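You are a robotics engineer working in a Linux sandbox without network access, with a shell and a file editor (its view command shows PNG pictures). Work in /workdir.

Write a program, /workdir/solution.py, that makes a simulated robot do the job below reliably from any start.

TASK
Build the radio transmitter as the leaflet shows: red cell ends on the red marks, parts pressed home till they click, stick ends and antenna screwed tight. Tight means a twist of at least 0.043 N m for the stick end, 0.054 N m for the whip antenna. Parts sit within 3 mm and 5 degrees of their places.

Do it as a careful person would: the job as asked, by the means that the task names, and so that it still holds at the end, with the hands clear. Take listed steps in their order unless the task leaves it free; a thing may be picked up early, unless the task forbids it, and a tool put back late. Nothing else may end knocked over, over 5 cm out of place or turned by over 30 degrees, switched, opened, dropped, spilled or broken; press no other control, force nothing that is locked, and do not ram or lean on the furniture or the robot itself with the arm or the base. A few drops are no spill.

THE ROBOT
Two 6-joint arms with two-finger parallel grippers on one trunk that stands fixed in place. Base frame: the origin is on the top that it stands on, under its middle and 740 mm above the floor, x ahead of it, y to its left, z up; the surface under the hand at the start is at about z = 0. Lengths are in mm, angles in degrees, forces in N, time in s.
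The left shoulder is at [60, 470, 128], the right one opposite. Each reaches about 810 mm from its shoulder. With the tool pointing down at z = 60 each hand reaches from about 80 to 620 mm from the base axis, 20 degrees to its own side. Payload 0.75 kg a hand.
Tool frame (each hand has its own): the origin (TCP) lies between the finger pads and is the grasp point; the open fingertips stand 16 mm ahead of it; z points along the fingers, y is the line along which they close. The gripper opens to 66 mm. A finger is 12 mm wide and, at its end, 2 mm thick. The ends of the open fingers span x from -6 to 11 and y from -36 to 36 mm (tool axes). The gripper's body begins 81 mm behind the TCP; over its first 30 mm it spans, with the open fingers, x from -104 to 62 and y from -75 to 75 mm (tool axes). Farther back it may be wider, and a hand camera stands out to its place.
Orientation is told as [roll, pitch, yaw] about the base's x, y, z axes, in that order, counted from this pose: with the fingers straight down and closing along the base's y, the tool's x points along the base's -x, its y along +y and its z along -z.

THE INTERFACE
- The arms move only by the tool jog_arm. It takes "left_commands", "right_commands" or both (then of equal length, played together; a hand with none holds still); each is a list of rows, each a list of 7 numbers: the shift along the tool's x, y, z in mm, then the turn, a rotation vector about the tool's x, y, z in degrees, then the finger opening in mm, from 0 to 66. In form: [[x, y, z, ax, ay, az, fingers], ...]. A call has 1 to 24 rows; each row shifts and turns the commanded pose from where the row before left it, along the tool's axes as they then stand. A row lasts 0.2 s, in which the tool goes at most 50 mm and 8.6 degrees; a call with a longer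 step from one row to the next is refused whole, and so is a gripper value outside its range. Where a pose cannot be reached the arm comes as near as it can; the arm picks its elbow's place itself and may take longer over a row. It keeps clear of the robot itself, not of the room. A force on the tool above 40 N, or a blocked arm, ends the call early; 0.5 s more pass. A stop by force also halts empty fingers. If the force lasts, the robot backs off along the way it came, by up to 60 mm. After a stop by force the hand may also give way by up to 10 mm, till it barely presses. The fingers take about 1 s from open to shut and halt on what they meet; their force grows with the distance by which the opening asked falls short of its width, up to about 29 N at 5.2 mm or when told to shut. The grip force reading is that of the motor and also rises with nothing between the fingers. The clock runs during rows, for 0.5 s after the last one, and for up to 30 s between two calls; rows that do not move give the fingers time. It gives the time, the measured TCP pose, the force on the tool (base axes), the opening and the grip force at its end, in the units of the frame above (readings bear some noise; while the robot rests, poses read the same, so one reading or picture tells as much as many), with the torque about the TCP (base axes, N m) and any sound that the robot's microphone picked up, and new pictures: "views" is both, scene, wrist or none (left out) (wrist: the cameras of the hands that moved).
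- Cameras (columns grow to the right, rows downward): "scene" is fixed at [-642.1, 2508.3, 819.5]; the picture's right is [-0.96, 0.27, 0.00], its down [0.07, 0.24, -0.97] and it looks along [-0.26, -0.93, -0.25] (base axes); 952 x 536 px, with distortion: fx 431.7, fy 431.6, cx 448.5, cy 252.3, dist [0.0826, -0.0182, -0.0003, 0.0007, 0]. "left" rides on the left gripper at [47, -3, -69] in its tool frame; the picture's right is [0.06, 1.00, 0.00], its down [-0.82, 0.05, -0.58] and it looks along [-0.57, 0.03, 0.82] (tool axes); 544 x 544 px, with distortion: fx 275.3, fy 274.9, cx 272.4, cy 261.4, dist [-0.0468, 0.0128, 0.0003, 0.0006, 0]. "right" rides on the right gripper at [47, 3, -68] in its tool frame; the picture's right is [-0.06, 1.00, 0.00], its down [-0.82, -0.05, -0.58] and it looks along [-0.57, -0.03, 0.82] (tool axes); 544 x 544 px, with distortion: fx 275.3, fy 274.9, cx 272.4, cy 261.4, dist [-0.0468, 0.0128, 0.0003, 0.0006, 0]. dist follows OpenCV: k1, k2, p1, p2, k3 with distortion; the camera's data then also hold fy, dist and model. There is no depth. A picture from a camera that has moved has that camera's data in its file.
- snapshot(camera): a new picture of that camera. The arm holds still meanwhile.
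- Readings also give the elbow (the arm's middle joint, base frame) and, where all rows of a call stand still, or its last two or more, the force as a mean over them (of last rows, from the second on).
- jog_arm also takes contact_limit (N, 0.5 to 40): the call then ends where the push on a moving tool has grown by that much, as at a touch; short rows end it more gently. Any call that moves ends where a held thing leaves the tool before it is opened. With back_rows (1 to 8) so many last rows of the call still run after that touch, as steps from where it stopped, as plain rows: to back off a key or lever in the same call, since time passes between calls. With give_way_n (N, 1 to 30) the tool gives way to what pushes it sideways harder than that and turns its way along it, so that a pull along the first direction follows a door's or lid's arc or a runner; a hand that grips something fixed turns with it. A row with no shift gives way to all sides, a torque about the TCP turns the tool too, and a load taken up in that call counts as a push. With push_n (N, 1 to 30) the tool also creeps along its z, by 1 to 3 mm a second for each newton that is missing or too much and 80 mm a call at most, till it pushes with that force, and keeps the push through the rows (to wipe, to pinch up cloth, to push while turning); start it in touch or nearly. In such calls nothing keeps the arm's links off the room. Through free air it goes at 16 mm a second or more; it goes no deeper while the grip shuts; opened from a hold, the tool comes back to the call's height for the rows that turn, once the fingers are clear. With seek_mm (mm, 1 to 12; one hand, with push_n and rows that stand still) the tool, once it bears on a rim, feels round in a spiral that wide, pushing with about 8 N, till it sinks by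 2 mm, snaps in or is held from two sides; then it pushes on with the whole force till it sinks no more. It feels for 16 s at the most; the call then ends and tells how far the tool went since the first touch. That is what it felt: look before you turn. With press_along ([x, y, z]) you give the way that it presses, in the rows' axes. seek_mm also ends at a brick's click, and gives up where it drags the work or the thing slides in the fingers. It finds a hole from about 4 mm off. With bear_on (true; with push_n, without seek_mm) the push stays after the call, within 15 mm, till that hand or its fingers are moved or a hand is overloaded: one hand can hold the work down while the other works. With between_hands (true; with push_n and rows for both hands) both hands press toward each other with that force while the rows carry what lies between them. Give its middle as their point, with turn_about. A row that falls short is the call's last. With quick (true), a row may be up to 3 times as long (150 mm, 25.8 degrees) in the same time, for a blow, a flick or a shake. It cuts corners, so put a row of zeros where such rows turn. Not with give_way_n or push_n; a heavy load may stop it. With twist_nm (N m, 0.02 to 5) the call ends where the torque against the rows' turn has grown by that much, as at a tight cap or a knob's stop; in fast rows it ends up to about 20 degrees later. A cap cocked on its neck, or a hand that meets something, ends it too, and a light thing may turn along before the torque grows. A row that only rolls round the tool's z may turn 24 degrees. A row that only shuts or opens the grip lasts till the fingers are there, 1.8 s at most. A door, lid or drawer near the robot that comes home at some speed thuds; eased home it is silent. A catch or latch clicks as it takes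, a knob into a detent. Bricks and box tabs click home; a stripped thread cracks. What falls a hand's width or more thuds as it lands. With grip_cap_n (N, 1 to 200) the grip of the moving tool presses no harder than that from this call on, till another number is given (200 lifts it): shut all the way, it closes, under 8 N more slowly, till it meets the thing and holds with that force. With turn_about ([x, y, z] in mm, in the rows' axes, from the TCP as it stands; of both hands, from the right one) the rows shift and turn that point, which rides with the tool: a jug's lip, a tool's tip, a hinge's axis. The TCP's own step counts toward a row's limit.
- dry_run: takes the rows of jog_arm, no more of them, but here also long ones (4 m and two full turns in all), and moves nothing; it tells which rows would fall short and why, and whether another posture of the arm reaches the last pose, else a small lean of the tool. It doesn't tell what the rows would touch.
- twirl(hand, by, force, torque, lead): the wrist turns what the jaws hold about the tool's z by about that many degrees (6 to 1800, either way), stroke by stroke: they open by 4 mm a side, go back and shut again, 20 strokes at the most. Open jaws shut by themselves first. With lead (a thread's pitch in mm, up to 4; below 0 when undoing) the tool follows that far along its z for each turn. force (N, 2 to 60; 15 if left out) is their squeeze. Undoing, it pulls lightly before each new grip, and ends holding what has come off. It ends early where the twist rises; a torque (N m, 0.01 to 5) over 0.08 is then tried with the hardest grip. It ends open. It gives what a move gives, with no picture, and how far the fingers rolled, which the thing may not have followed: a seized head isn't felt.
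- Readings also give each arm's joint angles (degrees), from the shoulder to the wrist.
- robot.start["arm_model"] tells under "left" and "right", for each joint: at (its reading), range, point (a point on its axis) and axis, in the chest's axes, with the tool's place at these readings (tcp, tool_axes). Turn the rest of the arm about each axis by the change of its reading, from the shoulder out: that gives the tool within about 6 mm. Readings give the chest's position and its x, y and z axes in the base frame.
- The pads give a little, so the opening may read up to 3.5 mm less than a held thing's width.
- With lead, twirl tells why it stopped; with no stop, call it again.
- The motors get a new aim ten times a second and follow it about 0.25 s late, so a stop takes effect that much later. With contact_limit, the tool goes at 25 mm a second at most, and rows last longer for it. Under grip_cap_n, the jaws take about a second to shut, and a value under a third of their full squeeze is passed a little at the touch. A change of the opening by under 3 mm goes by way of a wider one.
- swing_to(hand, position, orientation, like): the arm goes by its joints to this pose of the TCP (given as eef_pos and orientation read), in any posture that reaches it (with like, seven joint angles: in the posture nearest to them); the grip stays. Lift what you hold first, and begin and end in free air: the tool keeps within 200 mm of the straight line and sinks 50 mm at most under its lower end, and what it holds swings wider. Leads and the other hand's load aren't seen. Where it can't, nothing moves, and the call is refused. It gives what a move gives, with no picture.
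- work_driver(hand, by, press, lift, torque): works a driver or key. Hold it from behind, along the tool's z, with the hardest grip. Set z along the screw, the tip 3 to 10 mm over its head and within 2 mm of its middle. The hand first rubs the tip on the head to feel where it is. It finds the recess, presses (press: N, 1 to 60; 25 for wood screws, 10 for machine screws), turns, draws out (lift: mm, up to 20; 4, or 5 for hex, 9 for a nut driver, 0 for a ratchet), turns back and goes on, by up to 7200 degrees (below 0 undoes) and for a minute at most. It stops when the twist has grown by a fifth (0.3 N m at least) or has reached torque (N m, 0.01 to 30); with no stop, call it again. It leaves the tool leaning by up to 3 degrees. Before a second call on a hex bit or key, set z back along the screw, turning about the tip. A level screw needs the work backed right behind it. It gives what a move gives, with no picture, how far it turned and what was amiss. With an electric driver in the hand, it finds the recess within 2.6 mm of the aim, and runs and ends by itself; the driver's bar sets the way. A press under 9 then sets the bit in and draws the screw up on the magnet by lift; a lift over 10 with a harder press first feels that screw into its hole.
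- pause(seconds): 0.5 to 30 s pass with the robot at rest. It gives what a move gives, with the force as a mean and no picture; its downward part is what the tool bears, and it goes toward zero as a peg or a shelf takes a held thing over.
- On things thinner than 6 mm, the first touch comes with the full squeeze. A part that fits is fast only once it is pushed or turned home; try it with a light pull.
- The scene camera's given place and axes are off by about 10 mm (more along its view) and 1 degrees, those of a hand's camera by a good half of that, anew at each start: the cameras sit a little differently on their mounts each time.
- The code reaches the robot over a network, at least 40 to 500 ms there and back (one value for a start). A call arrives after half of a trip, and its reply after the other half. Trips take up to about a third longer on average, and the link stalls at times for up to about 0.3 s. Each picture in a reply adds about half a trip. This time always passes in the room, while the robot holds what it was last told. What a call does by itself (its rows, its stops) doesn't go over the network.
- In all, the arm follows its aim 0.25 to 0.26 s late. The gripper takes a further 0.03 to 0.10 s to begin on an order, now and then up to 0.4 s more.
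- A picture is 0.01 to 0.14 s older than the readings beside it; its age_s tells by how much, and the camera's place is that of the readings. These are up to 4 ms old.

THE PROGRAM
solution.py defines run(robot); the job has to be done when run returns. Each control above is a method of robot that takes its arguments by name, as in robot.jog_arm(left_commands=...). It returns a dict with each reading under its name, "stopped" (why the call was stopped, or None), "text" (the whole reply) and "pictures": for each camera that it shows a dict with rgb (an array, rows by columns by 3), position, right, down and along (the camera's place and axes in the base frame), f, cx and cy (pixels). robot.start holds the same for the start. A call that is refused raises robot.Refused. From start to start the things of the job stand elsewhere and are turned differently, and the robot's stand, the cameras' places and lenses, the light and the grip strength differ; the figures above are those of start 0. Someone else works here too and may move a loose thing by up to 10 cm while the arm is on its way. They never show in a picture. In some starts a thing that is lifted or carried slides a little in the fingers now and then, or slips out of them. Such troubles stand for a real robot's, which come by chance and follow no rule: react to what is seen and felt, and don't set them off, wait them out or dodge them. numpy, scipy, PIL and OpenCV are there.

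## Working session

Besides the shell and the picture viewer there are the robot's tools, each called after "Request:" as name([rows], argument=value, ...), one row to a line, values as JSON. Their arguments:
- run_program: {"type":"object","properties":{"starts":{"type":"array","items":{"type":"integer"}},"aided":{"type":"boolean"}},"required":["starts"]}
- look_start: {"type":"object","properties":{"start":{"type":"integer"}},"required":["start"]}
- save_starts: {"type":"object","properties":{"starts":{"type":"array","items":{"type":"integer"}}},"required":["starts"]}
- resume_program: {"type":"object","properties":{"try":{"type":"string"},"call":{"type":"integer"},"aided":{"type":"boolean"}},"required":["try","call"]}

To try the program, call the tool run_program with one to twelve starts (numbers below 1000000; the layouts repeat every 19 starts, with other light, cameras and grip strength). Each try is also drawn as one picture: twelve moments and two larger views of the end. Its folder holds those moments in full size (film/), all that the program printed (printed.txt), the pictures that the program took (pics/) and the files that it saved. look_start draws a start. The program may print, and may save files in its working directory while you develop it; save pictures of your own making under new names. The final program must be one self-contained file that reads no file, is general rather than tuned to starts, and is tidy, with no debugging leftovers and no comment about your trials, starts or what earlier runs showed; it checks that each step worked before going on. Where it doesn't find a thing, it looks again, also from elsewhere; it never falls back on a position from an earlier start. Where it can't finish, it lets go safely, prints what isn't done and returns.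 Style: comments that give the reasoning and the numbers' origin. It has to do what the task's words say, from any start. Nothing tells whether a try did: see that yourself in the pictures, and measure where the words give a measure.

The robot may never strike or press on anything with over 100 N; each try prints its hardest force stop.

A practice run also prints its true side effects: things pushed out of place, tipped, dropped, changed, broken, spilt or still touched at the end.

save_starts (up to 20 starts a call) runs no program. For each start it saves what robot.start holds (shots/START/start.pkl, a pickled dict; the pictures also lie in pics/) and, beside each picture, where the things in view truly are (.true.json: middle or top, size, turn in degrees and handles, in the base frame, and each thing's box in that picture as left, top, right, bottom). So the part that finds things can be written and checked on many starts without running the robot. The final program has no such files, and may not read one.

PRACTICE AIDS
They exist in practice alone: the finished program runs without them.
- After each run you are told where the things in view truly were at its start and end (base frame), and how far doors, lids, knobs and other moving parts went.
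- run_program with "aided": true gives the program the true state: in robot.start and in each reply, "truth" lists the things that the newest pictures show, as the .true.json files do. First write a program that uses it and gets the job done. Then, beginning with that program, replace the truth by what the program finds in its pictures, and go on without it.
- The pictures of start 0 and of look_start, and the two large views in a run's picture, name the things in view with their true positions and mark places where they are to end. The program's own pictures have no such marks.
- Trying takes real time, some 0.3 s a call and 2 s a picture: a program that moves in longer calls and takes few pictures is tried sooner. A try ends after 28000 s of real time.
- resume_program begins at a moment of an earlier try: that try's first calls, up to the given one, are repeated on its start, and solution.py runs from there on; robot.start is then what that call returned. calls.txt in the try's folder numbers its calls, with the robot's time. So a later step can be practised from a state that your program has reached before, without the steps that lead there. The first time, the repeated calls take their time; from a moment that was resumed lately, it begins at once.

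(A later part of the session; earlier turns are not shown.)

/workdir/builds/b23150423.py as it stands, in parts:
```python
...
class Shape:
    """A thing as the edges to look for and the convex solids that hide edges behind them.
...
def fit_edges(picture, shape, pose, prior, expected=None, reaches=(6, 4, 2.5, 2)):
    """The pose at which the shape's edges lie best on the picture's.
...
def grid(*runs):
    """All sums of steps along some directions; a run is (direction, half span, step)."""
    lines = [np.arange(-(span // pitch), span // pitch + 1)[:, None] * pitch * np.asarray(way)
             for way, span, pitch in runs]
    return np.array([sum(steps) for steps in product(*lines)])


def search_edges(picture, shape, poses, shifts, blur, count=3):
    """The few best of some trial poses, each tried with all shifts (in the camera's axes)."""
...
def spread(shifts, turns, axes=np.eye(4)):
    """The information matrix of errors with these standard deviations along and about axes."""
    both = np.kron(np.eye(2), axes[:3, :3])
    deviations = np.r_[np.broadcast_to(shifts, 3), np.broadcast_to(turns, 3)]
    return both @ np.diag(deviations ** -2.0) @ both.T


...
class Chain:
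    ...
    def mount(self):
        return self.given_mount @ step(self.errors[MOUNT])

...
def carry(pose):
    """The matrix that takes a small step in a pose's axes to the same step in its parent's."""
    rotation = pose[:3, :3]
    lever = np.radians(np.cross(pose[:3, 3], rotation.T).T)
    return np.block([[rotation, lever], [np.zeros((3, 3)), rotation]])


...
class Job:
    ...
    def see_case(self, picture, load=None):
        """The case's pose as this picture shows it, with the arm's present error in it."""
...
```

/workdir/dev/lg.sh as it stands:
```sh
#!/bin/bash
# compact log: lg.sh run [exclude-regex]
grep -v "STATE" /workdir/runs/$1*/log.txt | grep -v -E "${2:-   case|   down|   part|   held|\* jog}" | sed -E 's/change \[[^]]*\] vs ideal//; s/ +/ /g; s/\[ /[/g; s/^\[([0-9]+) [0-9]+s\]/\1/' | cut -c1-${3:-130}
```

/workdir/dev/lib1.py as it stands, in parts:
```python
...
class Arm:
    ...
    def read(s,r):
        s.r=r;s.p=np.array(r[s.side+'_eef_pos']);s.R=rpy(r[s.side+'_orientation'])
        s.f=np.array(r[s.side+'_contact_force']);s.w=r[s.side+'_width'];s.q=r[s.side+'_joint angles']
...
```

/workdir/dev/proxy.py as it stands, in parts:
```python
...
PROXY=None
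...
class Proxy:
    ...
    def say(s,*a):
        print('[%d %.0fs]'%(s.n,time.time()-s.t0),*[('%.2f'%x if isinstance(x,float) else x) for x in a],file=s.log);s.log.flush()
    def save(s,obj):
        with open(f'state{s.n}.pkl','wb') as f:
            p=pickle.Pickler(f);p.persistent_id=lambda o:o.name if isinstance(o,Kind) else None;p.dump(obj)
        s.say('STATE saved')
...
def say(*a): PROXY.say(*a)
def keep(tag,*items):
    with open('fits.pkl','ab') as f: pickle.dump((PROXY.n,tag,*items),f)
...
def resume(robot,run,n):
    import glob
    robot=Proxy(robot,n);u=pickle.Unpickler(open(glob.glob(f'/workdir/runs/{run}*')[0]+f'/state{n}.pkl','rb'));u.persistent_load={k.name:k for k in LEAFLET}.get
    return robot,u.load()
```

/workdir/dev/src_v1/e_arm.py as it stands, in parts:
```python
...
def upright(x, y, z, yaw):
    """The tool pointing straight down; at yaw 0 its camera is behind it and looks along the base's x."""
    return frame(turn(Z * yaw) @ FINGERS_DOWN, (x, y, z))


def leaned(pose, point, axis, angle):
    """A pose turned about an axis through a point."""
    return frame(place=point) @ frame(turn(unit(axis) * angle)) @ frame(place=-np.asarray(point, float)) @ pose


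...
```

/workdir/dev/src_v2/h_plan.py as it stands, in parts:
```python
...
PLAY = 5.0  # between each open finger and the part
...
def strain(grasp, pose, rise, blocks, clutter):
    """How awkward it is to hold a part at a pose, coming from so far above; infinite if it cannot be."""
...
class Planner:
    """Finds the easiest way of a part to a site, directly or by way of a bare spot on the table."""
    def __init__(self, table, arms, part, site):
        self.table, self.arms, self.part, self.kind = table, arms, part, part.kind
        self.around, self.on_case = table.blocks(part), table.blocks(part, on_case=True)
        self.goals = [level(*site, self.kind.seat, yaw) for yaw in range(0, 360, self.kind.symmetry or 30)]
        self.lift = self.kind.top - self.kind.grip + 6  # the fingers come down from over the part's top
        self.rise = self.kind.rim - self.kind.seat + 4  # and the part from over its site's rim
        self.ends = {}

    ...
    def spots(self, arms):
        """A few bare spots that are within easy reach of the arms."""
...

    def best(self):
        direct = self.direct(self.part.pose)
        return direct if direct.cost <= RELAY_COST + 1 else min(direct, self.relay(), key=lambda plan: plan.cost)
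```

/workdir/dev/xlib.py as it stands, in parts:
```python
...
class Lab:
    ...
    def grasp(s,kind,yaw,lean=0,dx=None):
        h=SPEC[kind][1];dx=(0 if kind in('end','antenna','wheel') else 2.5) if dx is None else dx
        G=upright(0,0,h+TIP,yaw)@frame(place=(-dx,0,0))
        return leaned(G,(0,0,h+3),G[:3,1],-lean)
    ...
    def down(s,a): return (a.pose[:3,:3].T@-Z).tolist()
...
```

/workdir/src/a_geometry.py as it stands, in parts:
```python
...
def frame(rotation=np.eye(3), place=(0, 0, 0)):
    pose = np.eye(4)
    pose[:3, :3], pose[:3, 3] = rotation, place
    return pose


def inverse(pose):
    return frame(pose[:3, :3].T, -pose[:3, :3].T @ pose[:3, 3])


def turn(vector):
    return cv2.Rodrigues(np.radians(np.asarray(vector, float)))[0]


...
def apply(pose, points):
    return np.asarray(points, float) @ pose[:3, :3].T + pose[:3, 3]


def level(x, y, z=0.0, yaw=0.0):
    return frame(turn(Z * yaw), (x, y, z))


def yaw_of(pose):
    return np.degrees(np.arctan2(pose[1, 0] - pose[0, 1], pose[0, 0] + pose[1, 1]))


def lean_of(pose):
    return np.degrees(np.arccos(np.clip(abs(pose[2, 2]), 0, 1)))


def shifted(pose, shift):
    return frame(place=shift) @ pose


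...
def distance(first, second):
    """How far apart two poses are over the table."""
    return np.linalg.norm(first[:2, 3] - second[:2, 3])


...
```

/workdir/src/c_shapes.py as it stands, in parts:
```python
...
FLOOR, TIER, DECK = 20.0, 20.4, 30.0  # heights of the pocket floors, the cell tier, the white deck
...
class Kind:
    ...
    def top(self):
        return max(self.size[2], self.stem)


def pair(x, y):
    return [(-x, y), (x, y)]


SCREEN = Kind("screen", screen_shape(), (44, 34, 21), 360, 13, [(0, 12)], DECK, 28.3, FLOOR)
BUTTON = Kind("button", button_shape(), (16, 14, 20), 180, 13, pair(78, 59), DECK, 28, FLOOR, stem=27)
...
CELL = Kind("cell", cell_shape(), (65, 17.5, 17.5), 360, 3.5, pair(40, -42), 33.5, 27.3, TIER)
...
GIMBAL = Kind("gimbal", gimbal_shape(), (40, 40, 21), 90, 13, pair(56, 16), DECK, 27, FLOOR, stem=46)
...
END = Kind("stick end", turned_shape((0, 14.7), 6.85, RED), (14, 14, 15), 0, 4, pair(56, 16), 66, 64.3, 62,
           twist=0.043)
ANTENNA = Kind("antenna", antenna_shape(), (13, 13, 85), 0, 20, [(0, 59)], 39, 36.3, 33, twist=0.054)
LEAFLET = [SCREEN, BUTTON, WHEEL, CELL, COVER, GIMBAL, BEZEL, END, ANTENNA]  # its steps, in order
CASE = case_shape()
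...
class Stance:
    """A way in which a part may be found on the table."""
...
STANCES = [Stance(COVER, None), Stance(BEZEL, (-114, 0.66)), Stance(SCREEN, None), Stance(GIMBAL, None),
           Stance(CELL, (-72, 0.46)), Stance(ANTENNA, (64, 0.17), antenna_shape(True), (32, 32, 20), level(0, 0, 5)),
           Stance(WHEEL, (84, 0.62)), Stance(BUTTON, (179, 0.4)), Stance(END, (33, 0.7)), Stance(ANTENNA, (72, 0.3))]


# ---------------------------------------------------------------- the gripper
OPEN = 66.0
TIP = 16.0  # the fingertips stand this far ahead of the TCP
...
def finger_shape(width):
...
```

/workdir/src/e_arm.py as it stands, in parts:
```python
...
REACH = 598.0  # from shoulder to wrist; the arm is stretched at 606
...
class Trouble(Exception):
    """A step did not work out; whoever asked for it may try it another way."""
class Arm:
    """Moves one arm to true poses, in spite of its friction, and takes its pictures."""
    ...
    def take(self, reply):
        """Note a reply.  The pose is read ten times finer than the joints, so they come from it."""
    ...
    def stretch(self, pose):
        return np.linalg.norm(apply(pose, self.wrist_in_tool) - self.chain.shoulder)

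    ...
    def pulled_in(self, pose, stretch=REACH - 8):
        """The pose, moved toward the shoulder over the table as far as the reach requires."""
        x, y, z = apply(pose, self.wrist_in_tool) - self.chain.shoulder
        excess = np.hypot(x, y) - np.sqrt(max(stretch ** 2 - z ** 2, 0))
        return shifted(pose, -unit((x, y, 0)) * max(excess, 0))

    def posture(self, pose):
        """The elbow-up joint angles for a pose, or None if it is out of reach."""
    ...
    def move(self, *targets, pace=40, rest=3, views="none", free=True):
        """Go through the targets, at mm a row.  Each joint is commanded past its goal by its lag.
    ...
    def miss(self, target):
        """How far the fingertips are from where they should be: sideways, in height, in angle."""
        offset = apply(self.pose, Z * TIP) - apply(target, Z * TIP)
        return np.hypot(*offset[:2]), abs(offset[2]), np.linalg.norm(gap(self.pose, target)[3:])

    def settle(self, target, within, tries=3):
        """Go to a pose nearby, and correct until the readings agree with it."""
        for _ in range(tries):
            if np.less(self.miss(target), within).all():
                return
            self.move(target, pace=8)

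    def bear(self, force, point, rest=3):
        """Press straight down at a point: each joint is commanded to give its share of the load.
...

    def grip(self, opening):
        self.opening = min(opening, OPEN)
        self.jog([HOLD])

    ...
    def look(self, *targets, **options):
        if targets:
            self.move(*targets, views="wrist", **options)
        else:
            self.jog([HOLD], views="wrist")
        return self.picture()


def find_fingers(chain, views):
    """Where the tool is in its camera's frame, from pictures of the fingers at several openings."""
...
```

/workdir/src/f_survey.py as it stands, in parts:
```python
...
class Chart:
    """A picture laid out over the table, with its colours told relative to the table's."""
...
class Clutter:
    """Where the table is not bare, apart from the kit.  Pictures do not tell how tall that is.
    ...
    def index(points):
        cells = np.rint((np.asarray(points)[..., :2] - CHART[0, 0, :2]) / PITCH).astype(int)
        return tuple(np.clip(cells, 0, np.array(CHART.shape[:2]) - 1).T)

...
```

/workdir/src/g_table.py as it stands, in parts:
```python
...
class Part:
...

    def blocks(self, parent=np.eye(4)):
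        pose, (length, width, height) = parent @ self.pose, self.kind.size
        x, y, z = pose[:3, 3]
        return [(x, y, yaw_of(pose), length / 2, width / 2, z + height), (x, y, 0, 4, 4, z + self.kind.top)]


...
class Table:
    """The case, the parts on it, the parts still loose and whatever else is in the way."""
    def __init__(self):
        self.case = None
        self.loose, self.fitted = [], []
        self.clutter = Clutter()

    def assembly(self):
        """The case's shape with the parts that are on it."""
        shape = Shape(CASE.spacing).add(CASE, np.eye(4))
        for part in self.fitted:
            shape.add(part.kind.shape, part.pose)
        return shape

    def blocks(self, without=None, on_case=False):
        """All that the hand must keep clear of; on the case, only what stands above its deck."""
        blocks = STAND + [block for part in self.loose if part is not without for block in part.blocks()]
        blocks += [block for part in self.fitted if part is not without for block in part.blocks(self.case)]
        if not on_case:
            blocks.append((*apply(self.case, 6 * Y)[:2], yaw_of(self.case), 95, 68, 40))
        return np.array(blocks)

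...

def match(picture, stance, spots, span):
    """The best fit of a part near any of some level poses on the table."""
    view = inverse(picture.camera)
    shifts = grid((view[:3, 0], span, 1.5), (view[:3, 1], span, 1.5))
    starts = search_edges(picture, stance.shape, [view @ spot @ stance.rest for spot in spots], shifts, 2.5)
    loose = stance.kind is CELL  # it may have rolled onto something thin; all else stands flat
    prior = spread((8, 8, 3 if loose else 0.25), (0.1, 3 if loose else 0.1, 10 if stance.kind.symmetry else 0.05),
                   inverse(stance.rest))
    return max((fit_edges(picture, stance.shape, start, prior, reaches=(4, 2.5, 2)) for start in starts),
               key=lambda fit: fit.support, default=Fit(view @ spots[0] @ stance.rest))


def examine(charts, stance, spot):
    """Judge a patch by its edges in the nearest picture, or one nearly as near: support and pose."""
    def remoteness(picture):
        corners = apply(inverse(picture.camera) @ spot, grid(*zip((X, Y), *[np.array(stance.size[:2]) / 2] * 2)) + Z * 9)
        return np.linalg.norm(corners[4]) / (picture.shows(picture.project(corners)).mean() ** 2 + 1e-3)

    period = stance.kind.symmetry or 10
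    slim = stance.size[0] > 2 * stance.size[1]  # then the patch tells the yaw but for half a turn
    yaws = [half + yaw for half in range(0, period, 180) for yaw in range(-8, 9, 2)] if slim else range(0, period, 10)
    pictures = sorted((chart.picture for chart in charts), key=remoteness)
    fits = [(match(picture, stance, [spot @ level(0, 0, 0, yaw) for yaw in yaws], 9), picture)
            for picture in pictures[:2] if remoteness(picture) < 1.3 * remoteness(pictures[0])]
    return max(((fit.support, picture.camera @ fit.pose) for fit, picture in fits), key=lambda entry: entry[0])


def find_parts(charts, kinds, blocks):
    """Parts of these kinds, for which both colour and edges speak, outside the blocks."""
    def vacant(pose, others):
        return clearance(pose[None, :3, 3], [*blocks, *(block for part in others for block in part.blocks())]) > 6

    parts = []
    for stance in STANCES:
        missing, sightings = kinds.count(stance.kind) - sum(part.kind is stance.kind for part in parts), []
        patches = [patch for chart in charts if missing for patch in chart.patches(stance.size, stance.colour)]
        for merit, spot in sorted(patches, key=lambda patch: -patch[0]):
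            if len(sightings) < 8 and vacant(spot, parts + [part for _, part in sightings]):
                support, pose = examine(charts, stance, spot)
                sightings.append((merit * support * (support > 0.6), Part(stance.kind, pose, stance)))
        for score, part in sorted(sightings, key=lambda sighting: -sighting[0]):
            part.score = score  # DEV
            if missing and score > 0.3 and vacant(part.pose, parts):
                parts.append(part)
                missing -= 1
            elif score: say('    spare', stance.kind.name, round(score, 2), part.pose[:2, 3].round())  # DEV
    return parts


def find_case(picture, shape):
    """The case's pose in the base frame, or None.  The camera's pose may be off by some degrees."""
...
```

```bash
cd /workdir; python - <<'E'
p='/workdir/src/g_table.py';s=open(p).read()
a=s.index("def match(");b=s.index("def examine")
s=s[:a]+'''def match(picture, stance, spots, span):
    """The best fit of a part near any of some level poses on the table."""
    def fit(start, rise, tilt):
        prior = spread((8, 8, rise), (0.1, tilt, 10 if stance.kind.symmetry else 0.05), inverse(stance.rest))
        return fit_edges(picture, stance.shape, start, prior, reaches=(4, 2.5, 2))

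    view = inverse(picture.camera)
    shifts = grid((view[:3, 0], span, 1.5), (view[:3, 1], span, 1.5))
    starts = search_edges(picture, stance.shape, [view @ spot @ stance.rest for spot in spots], shifts, 2.5)
    best = max((fit(start, 0.25, 0.1) for start in starts), key=lambda one: one.support, default=Fit(view @ spots[0]))
    if stance.kind is CELL and starts:  # it may have rolled onto something thin; all else stands flat
        raised = fit(fit(best.pose, 4, 4).pose, 4, 4)
        if (picture.camera @ raised.pose)[2, 3] > 2 and raised.support > best.support + 0.03:
            return raised
    return best


'''+s[b:]
s=s.replace("score > 0.3 and","score > 0.28 and")
s=s.replace('''    def blocks(self, parent=np.eye(4)):
        pose, (length, width, height) = parent @ self.pose, self.kind.size
''','''    def spot(self):
        """The level pose on the table at which it is loose."""
        pose = self.pose @ inverse(self.stance.rest)
        return level(*pose[:2, 3], 0, yaw_of(pose))

    def blocks(self, parent=np.eye(4)):
        pose, (length, width, height) = parent @ self.pose, self.kind.size
''')
s=s.replace('''        self.loose, self.fitted = [], []
        self.clutter = Clutter()
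''','''        self.loose, self.fitted = [], []
        self.decoys = []  # taken for parts from afar, but not borne out from close by
        self.clutter = Clutter()

    def free_sites(self, kind):
        taken = [tuple(part.pose[:2, 3]) for part in self.fitted if part.kind is kind]
        return [site for site in kind.sites if site not in taken]
''')
open(p,'w').write(s)

p='/workdir/src/h_plan.py';s=open(p).read()
s=s.replace('''    def best(self):''','''    def refuge(self, grasp):
        """Where a part that is held with this grasp is best put down."""
        poses = [level(*spot, yaw) for spot in self.spots([grasp.arm]) for yaw in range(0, 360, 30)]
        return min(poses, key=lambda pose: strain(grasp, pose, self.lift, self.around, self.table.clutter))

    def best(self):''')
open(p,'w').write(s)

p='/workdir/src/e_arm.py';s=open(p).read()
s=s.replace('''    def grip(self, opening):''','''    def twirl(self, **options):
        self.aim = None
        reply = self.take(self.robot.twirl(hand=self.side, **options))
        self.opening = min(self.width, OPEN)
        return reply

    def grip(self, opening):''')
open(p,'w').write(s)
E
cat > src/i_hand.py <<'E'
# ---------------------------------------------------------------- handling a part

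CRUISE = 100.0  # fingertips and loads travel this high: over the antenna (90 mm), the tallest thing near
PRESSES = (10, 18, 25, 31, 37)  # N; the clips take from 8 to 31, and the arm stops at 40


def travel(arm, target, load=None, **options):
    """Straight up, across above everything, and down to the target."""
    def aloft(pose):
        lowest = (pose @ load.pose)[2, 3] if load else apply(pose, Z * TIP)[2]
        return arm.pulled_in(shifted(pose, Z * max(CRUISE - lowest, 0)))

    arm.move(aloft(arm.pose), aloft(target), target, pace=(30, 45, 25), **options)


def withdraw(arm, kind):
    """Rise from round a part, and look back at it from above."""
    clear = arm.pulled_in(shifted(arm.pose, Z * kind.lift), REACH - 1)
    return arm.look(clear, arm.pulled_in(shifted(arm.pose, Z * max(kind.lift + 8, 40))), pace=(8, 20))


def press_until_snap(arm, point):
    """Press harder and harder until a clip is heard; then take the load off the arm."""
    for force in PRESSES:
        if "snap" in arm.sounds:
            break
        try:
            arm.bear(force, point)
        except Trouble:
            break  # the arm's own limit on force
        say('   press', force, apply(arm.pose, Z * TIP), 'F', np.array(arm.reply[arm.side + '_contact_force']), arm.sounds)  # DEV
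    arm.bear(0, point)
    return "snap" in arm.sounds


class Load:
    """A part between the fingers."""

    def __init__(self, grasp, part):
        self.grasp, self.part, self.kind, self.arm = grasp, part, grasp.kind, grasp.arm
        # The pads centre the part and square it; only along them does it stay where it stood.
        ideal, standing = inverse(grasp.tool), inverse(self.arm.pose) @ part.pose
        self.pose = shifted(ideal, (standing - ideal)[:3, 3] * (1, 0, 1))  # in the tool's frame
        self.gripped = self.pose

    @property
    def place(self):
        return self.arm.pose @ self.pose

    def held(self):
        return self.arm.opening == 0 and -4.5 < self.arm.width - self.grasp.width < 3

    def check(self):
        if not self.held():
            raise Trouble(f"the {self.kind.name} is not in the fingers")

    def see(self, picture, shape=None):
        """Measure how the part sits in the fingers.

        One picture tells its distance poorly, so it is taken to sit as it was gripped unless the
        edges fit clearly better after a slide or a pivot between the pads.
        """
        self.check()
        shape, tool = shape or self.kind.shape, inverse(self.arm.chain.mount())
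        axes = inverse(self.pose) @ frame(place=Z * (TIP - 4))
        about_pads = np.linalg.inv(carry(axes))

        def prior(shift, pivot):
            return about_pads.T @ spread((shift, 0.5, shift), (0.7, pivot, 1)) @ about_pads

        fit = fit_edges(picture, shape, tool @ self.pose, prior(0.7, 2), tool @ self.gripped, (4, 2.5, 2))
        if fit.support < 0.6:
            trials = [tool @ leaned(self.pose, Z * (TIP - 4), Y, angle) for angle in range(-24, 25, 4)]
            for start in search_edges(picture, shape, trials, grid((tool[:3, 0], 8, 1), (tool[:3, 2], 9, 1.5)), 3):
                other = fit_edges(picture, shape, start, prior(3, 5))
                if other.support > fit.support + 0.12:
                    fit, self.gripped = other, inverse(tool) @ other.pose
                    say('   SLID')  # DEV
        keep('held', self.arm.side, self.kind.name, fit.pose, self.arm.chain.mount(), self.arm.width)  # DEV
        say('   held', fit.support, fit.votes, 'change', gap(self.pose, inverse(tool) @ fit.pose), 'vs ideal', gap(inverse(self.grasp.tool), inverse(tool) @ fit.pose), 'w', self.arm.width)  # DEV
        if fit.support > 0.3:
            self.pose = inverse(tool) @ fit.pose

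    def tool_for(self, place):
        return place @ inverse(self.pose)

    def lower(self, base, floor, stride=5.0):
        """Go down over a pose until the part stops or is at the floor.

        The force reading is too rough for a touch, but the arm is soft: a stride that is blocked
        presses with no more than some 2 N for each mm.
        """
        while (before := gap(base, self.place)[2]) > floor + 0.7:
            wanted = max(before - stride, floor - 1.5)
            self.arm.move(self.tool_for(base @ level(0, 0, wanted)), pace=3, free=False)
            say('   lower to', wanted, gap(base, self.place), 'F', np.array(self.arm.reply[self.arm.side + '_contact_force']))  # DEV
            if before - gap(base, self.place)[2] < 0.4 * (before - wanted):
                return

    def release(self):
        self.arm.grip(self.grasp.width + 2 * PLAY)


def pick(part, grasp):
    """Take a part that has just been seen from above."""
    arm, lift = grasp.arm, part.kind.lift

    def over(height):
        return shifted(part.pose @ grasp.tool, Z * height)

    arm.move(over(lift), pace=10)
    arm.settle(over(lift), (2, 4, 2))
    arm.move(over(3), pace=8)
    arm.move(over(0), pace=8)
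    arm.settle(over(0), (1, 1, 1))
    say('   down', np.array(arm.miss(over(0))))  # DEV
    arm.grip(0)
    return Load(grasp, part)


def set_down(load, goal):
    """Stand a part on the table, and return a picture of it from above."""
    arm = load.arm
    travel(arm, arm.pulled_in(load.tool_for(shifted(goal, Z * 20))), load, views="wrist")
    load.see(arm.picture())
    arm.move(load.tool_for(shifted(goal, Z * 5)), pace=6)
    load.lower(goal, -4, stride=3.5)
    load.part.pose, load.part.stance = level(*load.place[:2, 3], 0, yaw_of(load.place)), STANDING[load.kind]
    arm.bear(0, load.place[:3, 3])  # or the arm would jump as it lets go
    load.release()
    return withdraw(arm, load.kind)


# ---------------------------------------------------------------- fitting a part

SQUEEZE = 16.0  # N while twirling: ample for the twist, yet too little to prise a gimbal out
LEAD = 0.7  # mm a turn, as on M4
TIGHTER = 1.4  # the twist asked for over the twist needed; stays under 0.08, from where twirl grips hardest


class Fitting:
    """One part on its way into its place on the case.  The goal is its pose there."""

    def __init__(self, table, arm, kind, goal):
        self.table, self.arm, self.kind, self.goal = table, arm, kind, goal
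        self.below = shifted(goal, -Z * kind.seat)
        self.site = table.case @ self.below  # on the table under the goal, as this arm last saw it

    def among(self, pose):
        """The part's shape with all that can hide it at a pose over the site."""
        shape = Shape(self.kind.shape.spacing).add(self.kind.shape, np.eye(4))
        return shape.add(self.table.assembly(), inverse(self.below @ pose), edges=False)

    def see(self, load):
        """Part and case are measured in one picture, so the arm's errors drop out between them."""
        picture = self.arm.picture()
        load.see(picture, self.among(inverse(self.site) @ load.place))
        self.site = self.table.see_case(picture, self.kind.shape, load.place) @ self.below
        say('  seen offset', gap(self.site, load.place))  # DEV
        return gap(self.site, load.place)

    def enter(self, load):
        """Line the part up just over its place and let it down; if it lands on the rim, start over."""
        def over(height):
            return load.tool_for(self.site @ level(0, 0, kind.rim + height))

        arm, kind = self.arm, self.kind
        travel(arm, arm.pulled_in(over(18)), load, views="wrist")
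        self.see(load)
        for attempt in range(5):
            for height in (4.5, 4, 3.5):
                arm.move(over(height), pace=6, views="wrist")
                offset = self.see(load)
                if np.hypot(*offset[:2]) < 0.9 and abs(offset[5]) * kind.size[0] < 40:
                    break
            arm.move(over(2.5), over(-2.5), pace=2.5, free=False)
            say('   peck', gap(self.site, load.place))  # DEV
            load.lower(self.site, kind.seat)
            arm.look()
            offset = self.see(load)
            highest = offset[2] + np.radians(abs(offset[3:5])) @ kind.size[1::-1] / 2
            if highest < kind.gate or "snap" in arm.sounds:
                say('  ENTERED', kind.name, attempt, highest)  # DEV
                return
            say('  BLOCKED', kind.name, highest)  # DEV
            arm.move(over(10), pace=6, free=False, rest=1)
        raise Trouble(f"the {kind.name} does not go into its place")

    def inspect(self, picture, heights):
        """The part's offset from its site, once let go, and how well the picture bears that out."""
        self.site = self.table.see_case(picture, self.kind.shape, self.site @ level(0, 0, heights[0])) @ self.below
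        view, prior = inverse(picture.camera) @ self.site, spread((0.7, 0.7, 1.5), (1, 1, 1.5 if self.kind.symmetry else 0.1))
        fit = max((fit_edges(picture, self.among(level(0, 0, z)), view @ level(0, 0, z), prior, reaches=(3, 2, 2))
                   for z in heights), key=lambda one: one.support)
        keep('left', None, self.kind.name, fit.pose, None, None)  # DEV
        say('  LEFT AT', self.kind.name, fit.support, fit.votes, gap(view, fit.pose))  # DEV
        return gap(view, fit.pose), fit.support

    def stance(self, tips, yaw):
        """The most upright pose in reach with the fingertips at a height over the site."""
        arm, point = self.arm, apply(self.site, Z * tips)
        pose = upright(*(point + Z * TIP), yaw)
        axis = np.cross(turn(Z * arm.bearing(pose)) @ X, Z)
        options = (leaned(pose, point + Z * 4, axis, lean) for lean in range(40))
        return next(option for option in options if arm.stretch(option) < REACH - 2)

    def push_home(self, yaw):
        """Press on the part's top with both fingertips, next to its edges and clear of any knob."""
        arm, kind = self.arm, self.kind
        arm.opening = 3 if kind is CELL else kind.size[1] - 6
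        top = kind.gate + kind.size[2]
        arm.move(self.stance(top + 12, yaw), self.stance(top + 4, yaw), pace=8)
        arm.settle(self.stance(top + 4, yaw), (1, 2, 2))
        for tips in np.arange(top, top + kind.seat - kind.gate - 3, -3):
            arm.move(self.stance(tips, yaw), pace=3, free=False)
            if apply(arm.pose, Z * TIP)[2] > tips + 2:
                break
        return press_until_snap(arm, apply(arm.pose, Z * TIP))

    def screw(self):
        """Twirl the part down its thread till the twist rises, centring the hand on it between runs."""
        arm, kind, height = self.arm, self.kind, self.kind.seat
        for _ in range(8):
            for _ in range(3):
                offset, support = self.inspect(arm.look(), (height, height - 2, height - 4))
                height = offset[2] if support > 0.4 else height
                target = self.stance(height + 4, yaw_of(arm.pose @ frame(FINGERS_DOWN)))
                say('  centre', np.array(arm.miss(target)), lean_of(target))  # DEV
                if np.less(arm.miss(target), (0.8, 1.5, 1)).all():
                    break
                arm.move(target, pace=3)
            reply = arm.twirl(by=720, force=SQUEEZE, torque=TIGHTER * kind.twist, lead=LEAD)
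            say('  twirl', reply['stopped'], gap(target, arm.pose)[:3], lean_of(arm.pose), arm.width)  # DEV
            if "twist" in str(reply["stopped"]):
                return
        raise Trouble(f"the {kind.name} does not get tight")


E
cat > src/j_job.py <<'E'
# ---------------------------------------------------------------- the job

# Places to look from, as distance and angle from a shoulder.  They were chosen so that the two
# cameras together see every spot that a hand can reach at least twice.
LOOKOUTS = ((200, 15), (175, 40), (200, 80), (380, 75), (470, 55), (450, 15), (325, 25))
# Views of the case that tell the arm's errors apart: turn of the hand, height and outward lean.
CALIBRATION_VIEWS = ((0, 160, 0), (80, 130, 0), (-80, 130, 0), (0, 125, 20), (150, 140, 5))


def lookout(arm, radius, angle, height=260):
    yaw = -np.sign(arm.chain.shoulder[1]) * angle
    x, y, _ = arm.chain.shoulder + radius * turn(Z * yaw) @ X
    return upright(x, y, height, yaw)


class Job:
    def __init__(self, robot):
        self.arms = [Arm(robot, side) for side in ("left", "right")]
        self.table = Table()
        self.load = None

    def park(self, arm):
        rest = lookout(arm, 230, 25, 200)
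        if distance(arm.pose, rest) > 20:
            travel(arm, rest, rest=0)

    def call_up(self, arm):
        """One arm works at a time; the other waits at its own side."""
        for other in self.arms:
            if other is not arm:
                self.park(other)

    def look_from(self, arm, pose):
        self.call_up(arm)
        arm.opening = OPEN
        travel(arm, pose, views="wrist")
        return arm.picture()

    def find_tool(self, arm):
        """Measure how the camera sits on its mount, from the fingers in its pictures."""
        for angle in (25, 60, 0):
            arm.opening = OPEN
            views = [(arm.look(lookout(arm, 230, angle, 200)), finger_shape(arm.width))]
            for opening in (40, 15):
                arm.grip(opening)
                views.append((arm.look(), finger_shape(arm.width)))
            fit = find_fingers(arm.chain, views)
            say(arm.side, 'fingers', fit.support)  # DEV
            if fit.support > 0.8:
                arm.chain.errors[MOUNT] = gap(arm.chain.given_mount, inverse(fit.pose))
                return fit
        raise Trouble(f"the {arm.side} camera does not show the fingers")

    def locate_case(self):
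        for place, arm in product(((400, 55), (300, 45), *LOOKOUTS), self.arms):
            case = find_case(self.look_from(arm, lookout(arm, *place)), self.table.assembly())
            if case is not None:
                self.table.case = case
                return
        raise Trouble("the case is not to be found")

    def sight_case(self, arm, turned, height, lean):
        middle = apply(self.table.case, (0, 6, DECK))
        bearing = arm.bearing(upright(*middle, 0))
        pose = upright(*middle[:2], height, bearing + turned) @ frame(place=-10 * X)
        poses = (leaned(pose, middle, np.cross(turn(Z * bearing) @ X, Z), angle) for angle in range(lean, 45, 3))
        pose = next((pose for pose in poses if arm.posture(pose) is not None), None)
        if pose is None:
            return Fit(np.eye(4))
        picture = self.look_from(arm, pose)
        trials = [frame(turn(Z * roll)) @ inverse(picture.camera) @ self.table.case for roll in range(-8, 9, 4)]
        starts = search_edges(picture, CASE, trials, grid((X, 48, 4), (Y, 48, 4), (Z, 15, 15)), 5)
        return max((fit_edges(picture, CASE, start, spread(30, 6), reaches=(12, 8, 5, 3, 2)) for start in starts),
                   key=lambda fit: fit.votes, default=Fit(np.eye(4)))

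    def calibrate(self):
        """Learn each arm's errors from the case.  It must stand still meanwhile, or this starts over."""
        fingers = {arm.chain: self.find_tool(arm) for arm in self.arms[::-1]}
        for _ in range(3):
            self.locate_case()
            sights, misfits = [], [0]
            for arm, view in product(self.arms, CALIBRATION_VIEWS):
                fit = self.sight_case(arm, *view)
                if fit.support > 0.7:
                    sights.append((arm.chain, arm.joints, fit))
                    self.table.case, misfits = calibrate(sights, fingers, self.table.case)
                    arm.take(arm.reply)
                say(arm.side, view, 'sight', fit.support, fit.votes, float(max(misfits)))  # DEV
            if max(misfits) < 2.5 and all(sum(sight[0] is chain for sight in sights) >= 3 for chain in fingers):
                return
        raise Trouble("the arms' readings and the pictures do not agree")

    def survey(self):
        """Find all parts that are still loose; where one is missing, look again from other places."""
        table, charts = self.table, []
        wanted = [kind for kind in LEAFLET for _ in table.free_sites(kind)]
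        for further, aside, height in ((0, 0, 260), (-20, 12, 210), (15, -15, 230)):
            for arm, (radius, angle) in product(self.arms, LOOKOUTS):
                charts.append(Chart(self.look_from(arm, lookout(arm, radius + further, angle + aside, height))))
            table.loose = []
            table.loose = find_parts(charts, wanted, [*table.blocks(), *table.decoys])
            say('SURVEY', len(table.loose), len(wanted), *['%s %d,%d,%d %.2f;' % (p.kind.name, *p.pose[:2, 3], yaw_of(p.pose), p.score) for p in table.loose])  # DEV
            if len(table.loose) == len(wanted):
                break
        table.clutter = Clutter(charts, table.blocks())

    def see_part(self, picture, part):
        """Measure a loose part from close by.  From afar its front may have been mistaken."""
        yaws = range(0, part.kind.symmetry or 90, 180 if part.kind is CELL else 15 if part.kind is BUTTON else 90)
        fit = match(picture, part.stance, [part.spot() @ level(0, 0, 0, yaw) for yaw in yaws], 12)
        keep('pick', None, part.kind.name, fit.pose, None, None)  # DEV
        say('   part', fit.support, fit.votes, gap(part.pose, picture.camera @ fit.pose))  # DEV
        if fit.support > 0.55:
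            part.pose = picture.camera @ fit.pose
        return fit.support > 0.55

    def approach(self, part, grasp):
        """Hover over a part and measure it; tell whether it is still as it was planned for."""
        arm, planned = grasp.arm, part.pose
        hover = shifted(planned @ grasp.tool, Z * max(part.kind.lift + 8, 40))
        self.call_up(arm)
        arm.opening = grasp.width + 2 * PLAY
        travel(arm, arm.pulled_in(hover), views="wrist")
        if not self.see_part(arm.picture(), part):
            # Glare can blot it out, but not from another side as well.
            if not self.see_part(arm.look(arm.pulled_in(shifted(hover, Z * 25 + hover[:3, 0] * 35))), part):
                self.table.decoys += part.blocks()
                raise Trouble(f"the {part.kind.name} is not where it was")
        change = gap(planned, part.pose)
        return np.hypot(*change[:2]) < 10 and abs(change[5]) < 12

    def fetch(self, kind):
        """Bring a part of this kind into a hand that can set it in its place; return its pose there."""
        table = self.table
        for _ in range(6):
            plan, part = min(((Planner(table, self.arms, part, site).best(), part) for part in table.loose
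                              if part.kind is kind for site in table.free_sites(kind)),
                             key=lambda entry: entry[0].cost, default=(None, None))
            if part is None or plan.grasp is None:
                raise Trouble(f"no {kind.name} is within reach")
            say('PLAN', kind.name, part.pose[:2, 3], plan.grasp.arm.side, plan.grasp.yaw, plan.grasp.lean, plan.cost, 'relay' if plan.relay else '', plan.goal[:2, 3], yaw_of(plan.goal))  # DEV
            if not self.approach(part, plan.grasp):
                continue
            arm, load = plan.grasp.arm, pick(part, plan.grasp)
            load.check()
            self.load = load
            load.see(withdraw(arm, kind))
            if not plan.relay:
                return plan.goal
            self.see_part(set_down(load, plan.goal), part)
            self.load = None
        raise Trouble(f"the {kind.name} does not get to the case")

    def install(self, kind):
        goal = self.fetch(kind)
        load, arm = self.load, self.load.arm
        fitting, arm.sounds = Fitting(self.table, arm, kind, goal), ""
        fitting.enter(load)
        if kind.twist or kind is GIMBAL:  # a gimbal has no clip: its bezel holds it
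            arm.bear(0, load.place[:3, 3])
            home = True
        else:
            home = press_until_snap(arm, apply(load.place, Z * kind.grip))
        load.release()
        self.load = None
        self.table.loose.remove(load.part)
        if kind.twist:
            fitting.screw()
        fitting.inspect(withdraw(arm, kind), (kind.seat, kind.seat - 3, kind.seat - 6) if kind.twist else (kind.seat, kind.seat + 4))
        if not home:
            say('  NO SNAP', kind.name)  # DEV
            home = fitting.push_home(yaw_of(fitting.site) + load.grasp.yaw)
            fitting.inspect(withdraw(arm, kind), (kind.seat, kind.seat + 4))
        say('  DONE', kind.name, home, arm.sounds)  # DEV
        self.table.fitted.append(Part(kind, goal))

    def recover(self):
        """After a step has failed: empty the hands and look at everything afresh."""
        load, self.load = self.load, None
        if load and load.held():
            site = load.kind.sites[0]
            set_down(load, Planner(self.table, self.arms, load.part, site).refuge(load.grasp))
        self.locate_case()
        self.survey()

    def build(self):
        self.calibrate()
        self.survey()
        self.assemble()  # DEV

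    def assemble(self):  # DEV
        for kind in LEAFLET:
            failures = 0
            while self.table.free_sites(kind):
                PROXY.save(self)  # DEV
                try:
                    self.install(kind)
                except Trouble as trouble:
                    print(f"Trouble: {trouble}.")
                    say('TROUBLE', trouble)  # DEV
                    failures += 1
                    if failures > 2:
                        raise
                    self.recover()


E
python - <<'E'
p='/workdir/src/c_shapes.py';s=open(p).read()
s=s.replace('''        return max(self.size[2], self.stem)
''','''        return max(self.size[2], self.stem)

    @property
    def lift(self):
        """How far the fingers rise from their grip to be clear of its top."""
        return self.top - self.grip + 6
''')
s=s.replace('''Stance(ANTENNA, (72, 0.3))]
''','''Stance(ANTENNA, (72, 0.3))]
STANDING = {stance.kind: stance for stance in STANCES}
''')
open(p,'w').write(s)
p='/workdir/src/h_plan.py';s=open(p).read()
s=s.replace("        self.lift = self.kind.top - self.kind.grip + 6  # the fingers come down from over the part's top\n","").replace("self.lift","self.kind.lift").replace("# and the part from over its site's rim","# the part comes from over its site's rim")
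open(p,'w').write(s)
p='/workdir/src/g_table.py';s=open(p).read()
s=s.replace('''    def blocks(self, without=None''','''    def see_case(self, picture, hider, hider_pose):
        """The case's pose as a close picture shows it, with the arm's present error in it."""
        shape = self.assembly().add(hider, inverse(self.case) @ hider_pose, edges=False)
        view = inverse(picture.camera) @ self.case
        starts = search_edges(picture, shape, [view], grid((view[:3, 0], 8, 1), (view[:3, 1], 8, 1)), 3)
        fit = fit_edges(picture, shape, starts[0], spread((5, 5, 1), (0.1, 0.1, 2))) if starts else Fit(view)
        seen = picture.camera @ fit.pose
        keep('case', None, [(p.kind.name, p.pose) for p in self.fitted], fit.pose, None, None)  # DEV
        say('   case', fit.support, fit.votes, gap(self.case, seen))  # DEV
        if fit.support < 0.3:
            raise Trouble("the case is not where it was")
        self.case = level(*seen[:2, 3], 0, yaw_of(seen))
        return seen

    def blocks(self, without=None''')
open(p,'w').write(s)
p='/workdir/dev/proxy.py';s=open(p).read()
s=s.replace("p.persistent_id=lambda o:o.name if isinstance(o,Kind) else None","p.persistent_id=lambda o:o.name if isinstance(o,Kind) else str(STANCES.index(o)) if isinstance(o,Stance) else None")
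s=s.replace("u.persistent_load={k.name:k for k in LEAFLET}.get","u.persistent_load=({k.name:k for k in LEAFLET}|{str(i):s for i,s in enumerate(STANCES)}).get")
s=s.replace("open(glob.glob(f'/workdir/runs/{run}*')[0]+f'/state{n}.pkl','rb')","open(glob.glob(f'/workdir/runs/{run}*/state{n}.pkl')[0],'rb')")
open(p,'w').write(s)
E
cat > dev/x7.py <<'E'
import traceback
def run(robot):
    robot,(job,f)=resume(robot,'015',297)
    for a in job.arms: a.learnt=np.zeros((2,6))
    job.load=None;job.table.decoys=[];job.table.clutter=Clutter();job.table.clutter.free[:]=100;job.table.clutter.heights[:]=0
    for p in job.table.loose: p.stance=STANCES[5] if p.kind is ANTENNA else STANDING[p.kind]
    try:
        for k in (END,END,ANTENNA): job.install(k);robot.save(job)
        for a in job.arms: job.park(a)
    except Exception: say(traceback.format_exc())
E
dev/build.sh dev/x7.py
```

```text
(no output)
```

Request:
resume_program(try="015_start0", call=297, aided=true)

```text
start 0: the program ran to its end; ended at 1104 s after 68 calls; force stops 0; side effects: none; picture: runs/020_start0/film.png
truly, at the start (base frame, mm): transmitter case middle [334.0, 50.0, 20.0], turned -90.0 degrees; stick gimbal middle [489.0, 283.0, 23.0], turned -86.0 degrees; screen module middle [235.0, 196.0, 11.0], turned -81.0 degrees; gimbal bezel middle [310.0, 246.0, 8.0], turned 152.0 degrees; stick end middle [468.0, 207.0, 8.0], turned -179.0 degrees; button module middle [211.0, -307.0, 14.0], turned 172.0 degrees; trim wheel middle [507.0, -55.0, 8.0], turned 178.0 degrees; round cell middle [102.0, -30.0, 9.0], turned -158.0 degrees; gimbal bezel middle [98.0, 92.0, 8.0], turned -10.0 degrees; stick end middle [393.0, -71.0, 8.0], turned -162.0 degrees; button module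 middle [364.0, -212.0, 14.0], turned -86.0 degrees; trim wheel middle [437.0, -215.0, 8.0], turned -92.0 degrees; round cell middle [219.0, -5.0, 9.0], turned -114.0 degrees; battery cover middle [444.0, -28.0, 11.0], turned -97.0 degrees; whip antenna middle [490.0, -190.0, 48.0], turned -90.0 degrees; drone battery middle [290.0, -280.0, 11.0], turned -84.0 degrees
truly, at the end (base frame, mm): transmitter case middle [329.0, 46.0, 20.0], turned -91.0 degrees; stick gimbal middle [341.0, 101.0, 43.0], turned 179.0 degrees; stick gimbal middle [337.0, -10.0, 43.0], turned -1.0 degrees; screen module middle [335.0, 46.0, 31.0], turned -92.0 degrees; gimbal bezel middle [340.0, 102.0, 38.0], turned 89.0 degrees; stick end middle [341.0, 101.0, 66.0], turned 118.0 degrees; button module middle [384.0, 123.0, 33.0], turned -92.0 degrees; trim wheel middle [383.0, 87.0, 38.0], turned -151.0 degrees; gimbal bezel middle [338.0, -10.0, 38.0], turned -91.0 degrees; stick end middle [337.0, -10.0, 68.0], turned -138.0 degrees; button module middle [380.0, -33.0, 33.0], turned -91.0 degrees; trim wheel middle [381.0, 3.0, 38.0], turned -61.0 degrees; battery cover middle [281.0, 47.0, 31.0], turned -91.0 degrees; whip antenna middle [490.0, -190.0, 48.0], turned -90.0 degrees; propeller tube middle [297.0, 475.0, 43.0], turned -90.0 degrees; field battery middle [295.0, 545.0, 28.0], turned -20.0 degrees
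```

```bash
cd /workdir; dev/lg.sh 020 "   case|   down|   part|\* jog" 170
```

```text
297 PLAN stick end [475.24 206.45] left 150 0 0.00 [-56. 16.] -150.00
304 held 0.98 28.13 [0.34 -0.1 2.32 -0.27 -0.47 0. ] w 12.50
305 held 0.87 24.51 [0.22 0.03 1.77 -1.61 -2.27 0. ] w 12.50
305 seen offset [-0.48 0.17 84.16 -1.3 -1.82 -0.28]
306 held 0.98 27.67 [0.25 0.01 1.85 -1.49 -2.11 -0.02] w 12.50
306 seen offset [0.37 -0.09 71.06 0.15 -0.07 0.05]
307 peck [-0.24 -0.27 63.46 -0.16 0.01 -0.34]
308 lower to 60.50 [-1.48 0.2 62.5 -0.07 0.32 -0.14] F [-0.1 -0.5 13.1]
309 held 0.90 25.78 [0.78 -0.3 2.13 -3.01 -4.91 -0.03] w 12.50
309 seen offset [-1.05 0.1 62.58 -1.55 -2.37 -0.19]
309 ENTERED stick end 0 63.06
312 LEFT AT stick end 0.85 49.10 [-0.68 -0.07 63.62 0.27 0.42 0. ]
312 centre [2.19 2.99 3.11] 0.00
314 LEFT AT stick end 0.81 44.99 [-0.47 -0.18 63.93 0.12 0.37 0. ]
314 centre [0.67 0.12 0.29] 0.00
315 * twirl None ['fingers rolled: 720.0', 'strokes: 6']
315 twirl None [-0.75 0.4 -1.43] 0.49 41.80
316 LEFT AT stick end 0.77 40.74 [-0.14 0. 61.99 0.03 0.16 0. ]
316 centre [0.83 3.44 0.49] 0.00
319 LEFT AT stick end 0.79 42.81 [-0.08 -0.03 62.22 0.09 0.33 0. ]
319 centre [1.06 0.8 0.25] 0.00
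321 LEFT AT stick end 0.83 44.72 [-0.21 0.04 62.08 -0.03 0.19 0. ]
321 centre [1.49 0.76 0.21] 0.00
323 * twirl None ['fingers rolled: 720.0', 'strokes: 6']
323 twirl None [1.18 -0.17 4.19] 0.41 21.80
324 LEFT AT stick end 0.79 46.04 [0.03 0.43 61.06 0.11 0.51 0. ]
324 centre [2.86 3.24 0.41] 0.00
327 LEFT AT stick end 0.80 43.58 [-0.16 0.53 60.95 -0.01 0.41 0. ]
327 centre [0.47 0.39 0.13] 0.00
328 * twirl the twist at the wrist rose to the torque asked for ['fingers rolled: 670.0', 'strokes: 7', 'stopped: the twist at the wrist rose to the torque asked for']
328 twirl the twist at the wrist rose to the torque asked for [1.38 2.41 15.28] 2.41 65.90
330 LEFT AT stick end 0.84 36.24 [-0.3 -0.1 58.92 0.27 -1.18 0. ]
330 DONE stick end True 
330 PLAN stick end [400.24 -71.55] right 240 0 0.04 [56. 16.] -60.00
337 held 0.89 17.93 [0.23 0.24 0.82 0.76 -0.43 -0. ] w 12.50
338 held 0.96 19.87 [0.2 0.34 0.54 2.44 -1.16 0. ] w 12.50
338 seen offset [0.25 0.82 84.59 1.42 -0.83 0.32]
339 held 0.87 17.76 [0.18 0.23 0.53 2.14 -1.19 0.01] w 12.50
339 seen offset [-0.71 1.26 69.1 0.07 -0.28 -0.18]
340 held 0.96 19.49 [0.2 0.18 0.46 2.04 -1.1 0. ] w 12.50
340 seen offset [0.06 -0.17 69.95 -0.1 -0.01 -0.02]
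341 peck [-0.25 -0.77 62.03 -0.24 0.54 -0. ]
342 held 0.76 15.54 [0.39 0.43 0.69 2.15 -1.12 0.01] w 12.50
342 seen offset [-0.15 -0.62 62.33 -0.16 0.52 0. ]
342 ENTERED stick end 0 62.41
345 LEFT AT stick end 0.79 33.29 [0.01 -0.29 63.13 0.36 -0.11 0. ]
345 centre [1.07 1.27 2.62] 0.00
347 LEFT AT stick end 0.89 35.60 [-0. -0.25 63.09 0.91 -0.66 0. ]
347 centre [0.7 1.83 0.45] 0.00
349 LEFT AT stick end 0.79 32.27 [-0.02 -0.14 63.34 0.38 -0.5 0. ]
349 centre [0.48 0.15 0.18] 0.00
350 * twirl the arm has no room for the strokes ['fingers rolled: 442.0', 'strokes: 8', 'stopped: the arm has no room for the strokes']
350 twirl the arm has no room for the strokes [-0.99 2.58 4.06] 0.99 13.00
351 LEFT AT stick end 0.88 17.13 [0.05 0.27 62.2 -0.23 0.15 0. ]
351 centre [1.75 3.03 1.01] 0.00
354 LEFT AT stick end 0.88 18.81 [0.61 0.18 62.57 0.02 0.19 0. ]
354 centre [0.57 0.35 0.33] 0.00
355 * twirl None ['fingers rolled: 274.0', 'strokes: 5']
355 twirl None [-1.15 -1.55 18.49] 1.02 65.80
356 LEFT AT stick end 0.93 45.40 [-0.22 0.03 62.05 -0.09 0.12 0. ]
356 centre [0.85 17.93 1.02] 0.00
359 LEFT AT stick end 0.82 33.48 [-0.08 0.35 61.01 -0.6 0.33 -0. ]
359 centre [0.95 1.03 0.26] 0.00
361 LEFT AT stick end 0.84 36.32 [-0.07 0.24 61.42 -0.5 0.04 -0. ]
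361 centre [2.1 3.4 0.83] 0.00
363 * twirl None ['fingers rolled: 361.0', 'strokes: 4']
363 twirl None [-3.35 1.99 16.17] 0.90 65.90
364 LEFT AT stick end 0.91 44.08 [0.38 -0.7 61.25 0.12 0.26 -0. ]
364 centre [6.28 16.05 0.9 ] 0.00
365 Traceback (most recent call last):
 File "/workdir/builds/b23154312.py", line 1812, in run
 for k in (END,END,ANTENNA): job.install(k);robot.save(job)
 ~~~~~~~~~~~^^^
 File "/workdir/builds/b23154312.py", line 1729, in install
 fitting.screw()
 ~~~~~~~~~~~~~^^
 File "/workdir/builds/b23154312.py", line 1554, in screw
 arm.move(target, pace=3)
 ~~~~~~~~^^^^^^^^^^^^^^^^
 File "/workdir/builds/b23154312.py", line 852, in move
 for joints in self.path(targets, pace):
 ~~~~~~~~~^^^^^^^^^^^^^^^
 File "/workdir/builds/b23154312.py", line 829, in path
 raise Trouble("a pose is out of reach")
prog.Trouble: a pose is out of reach
```

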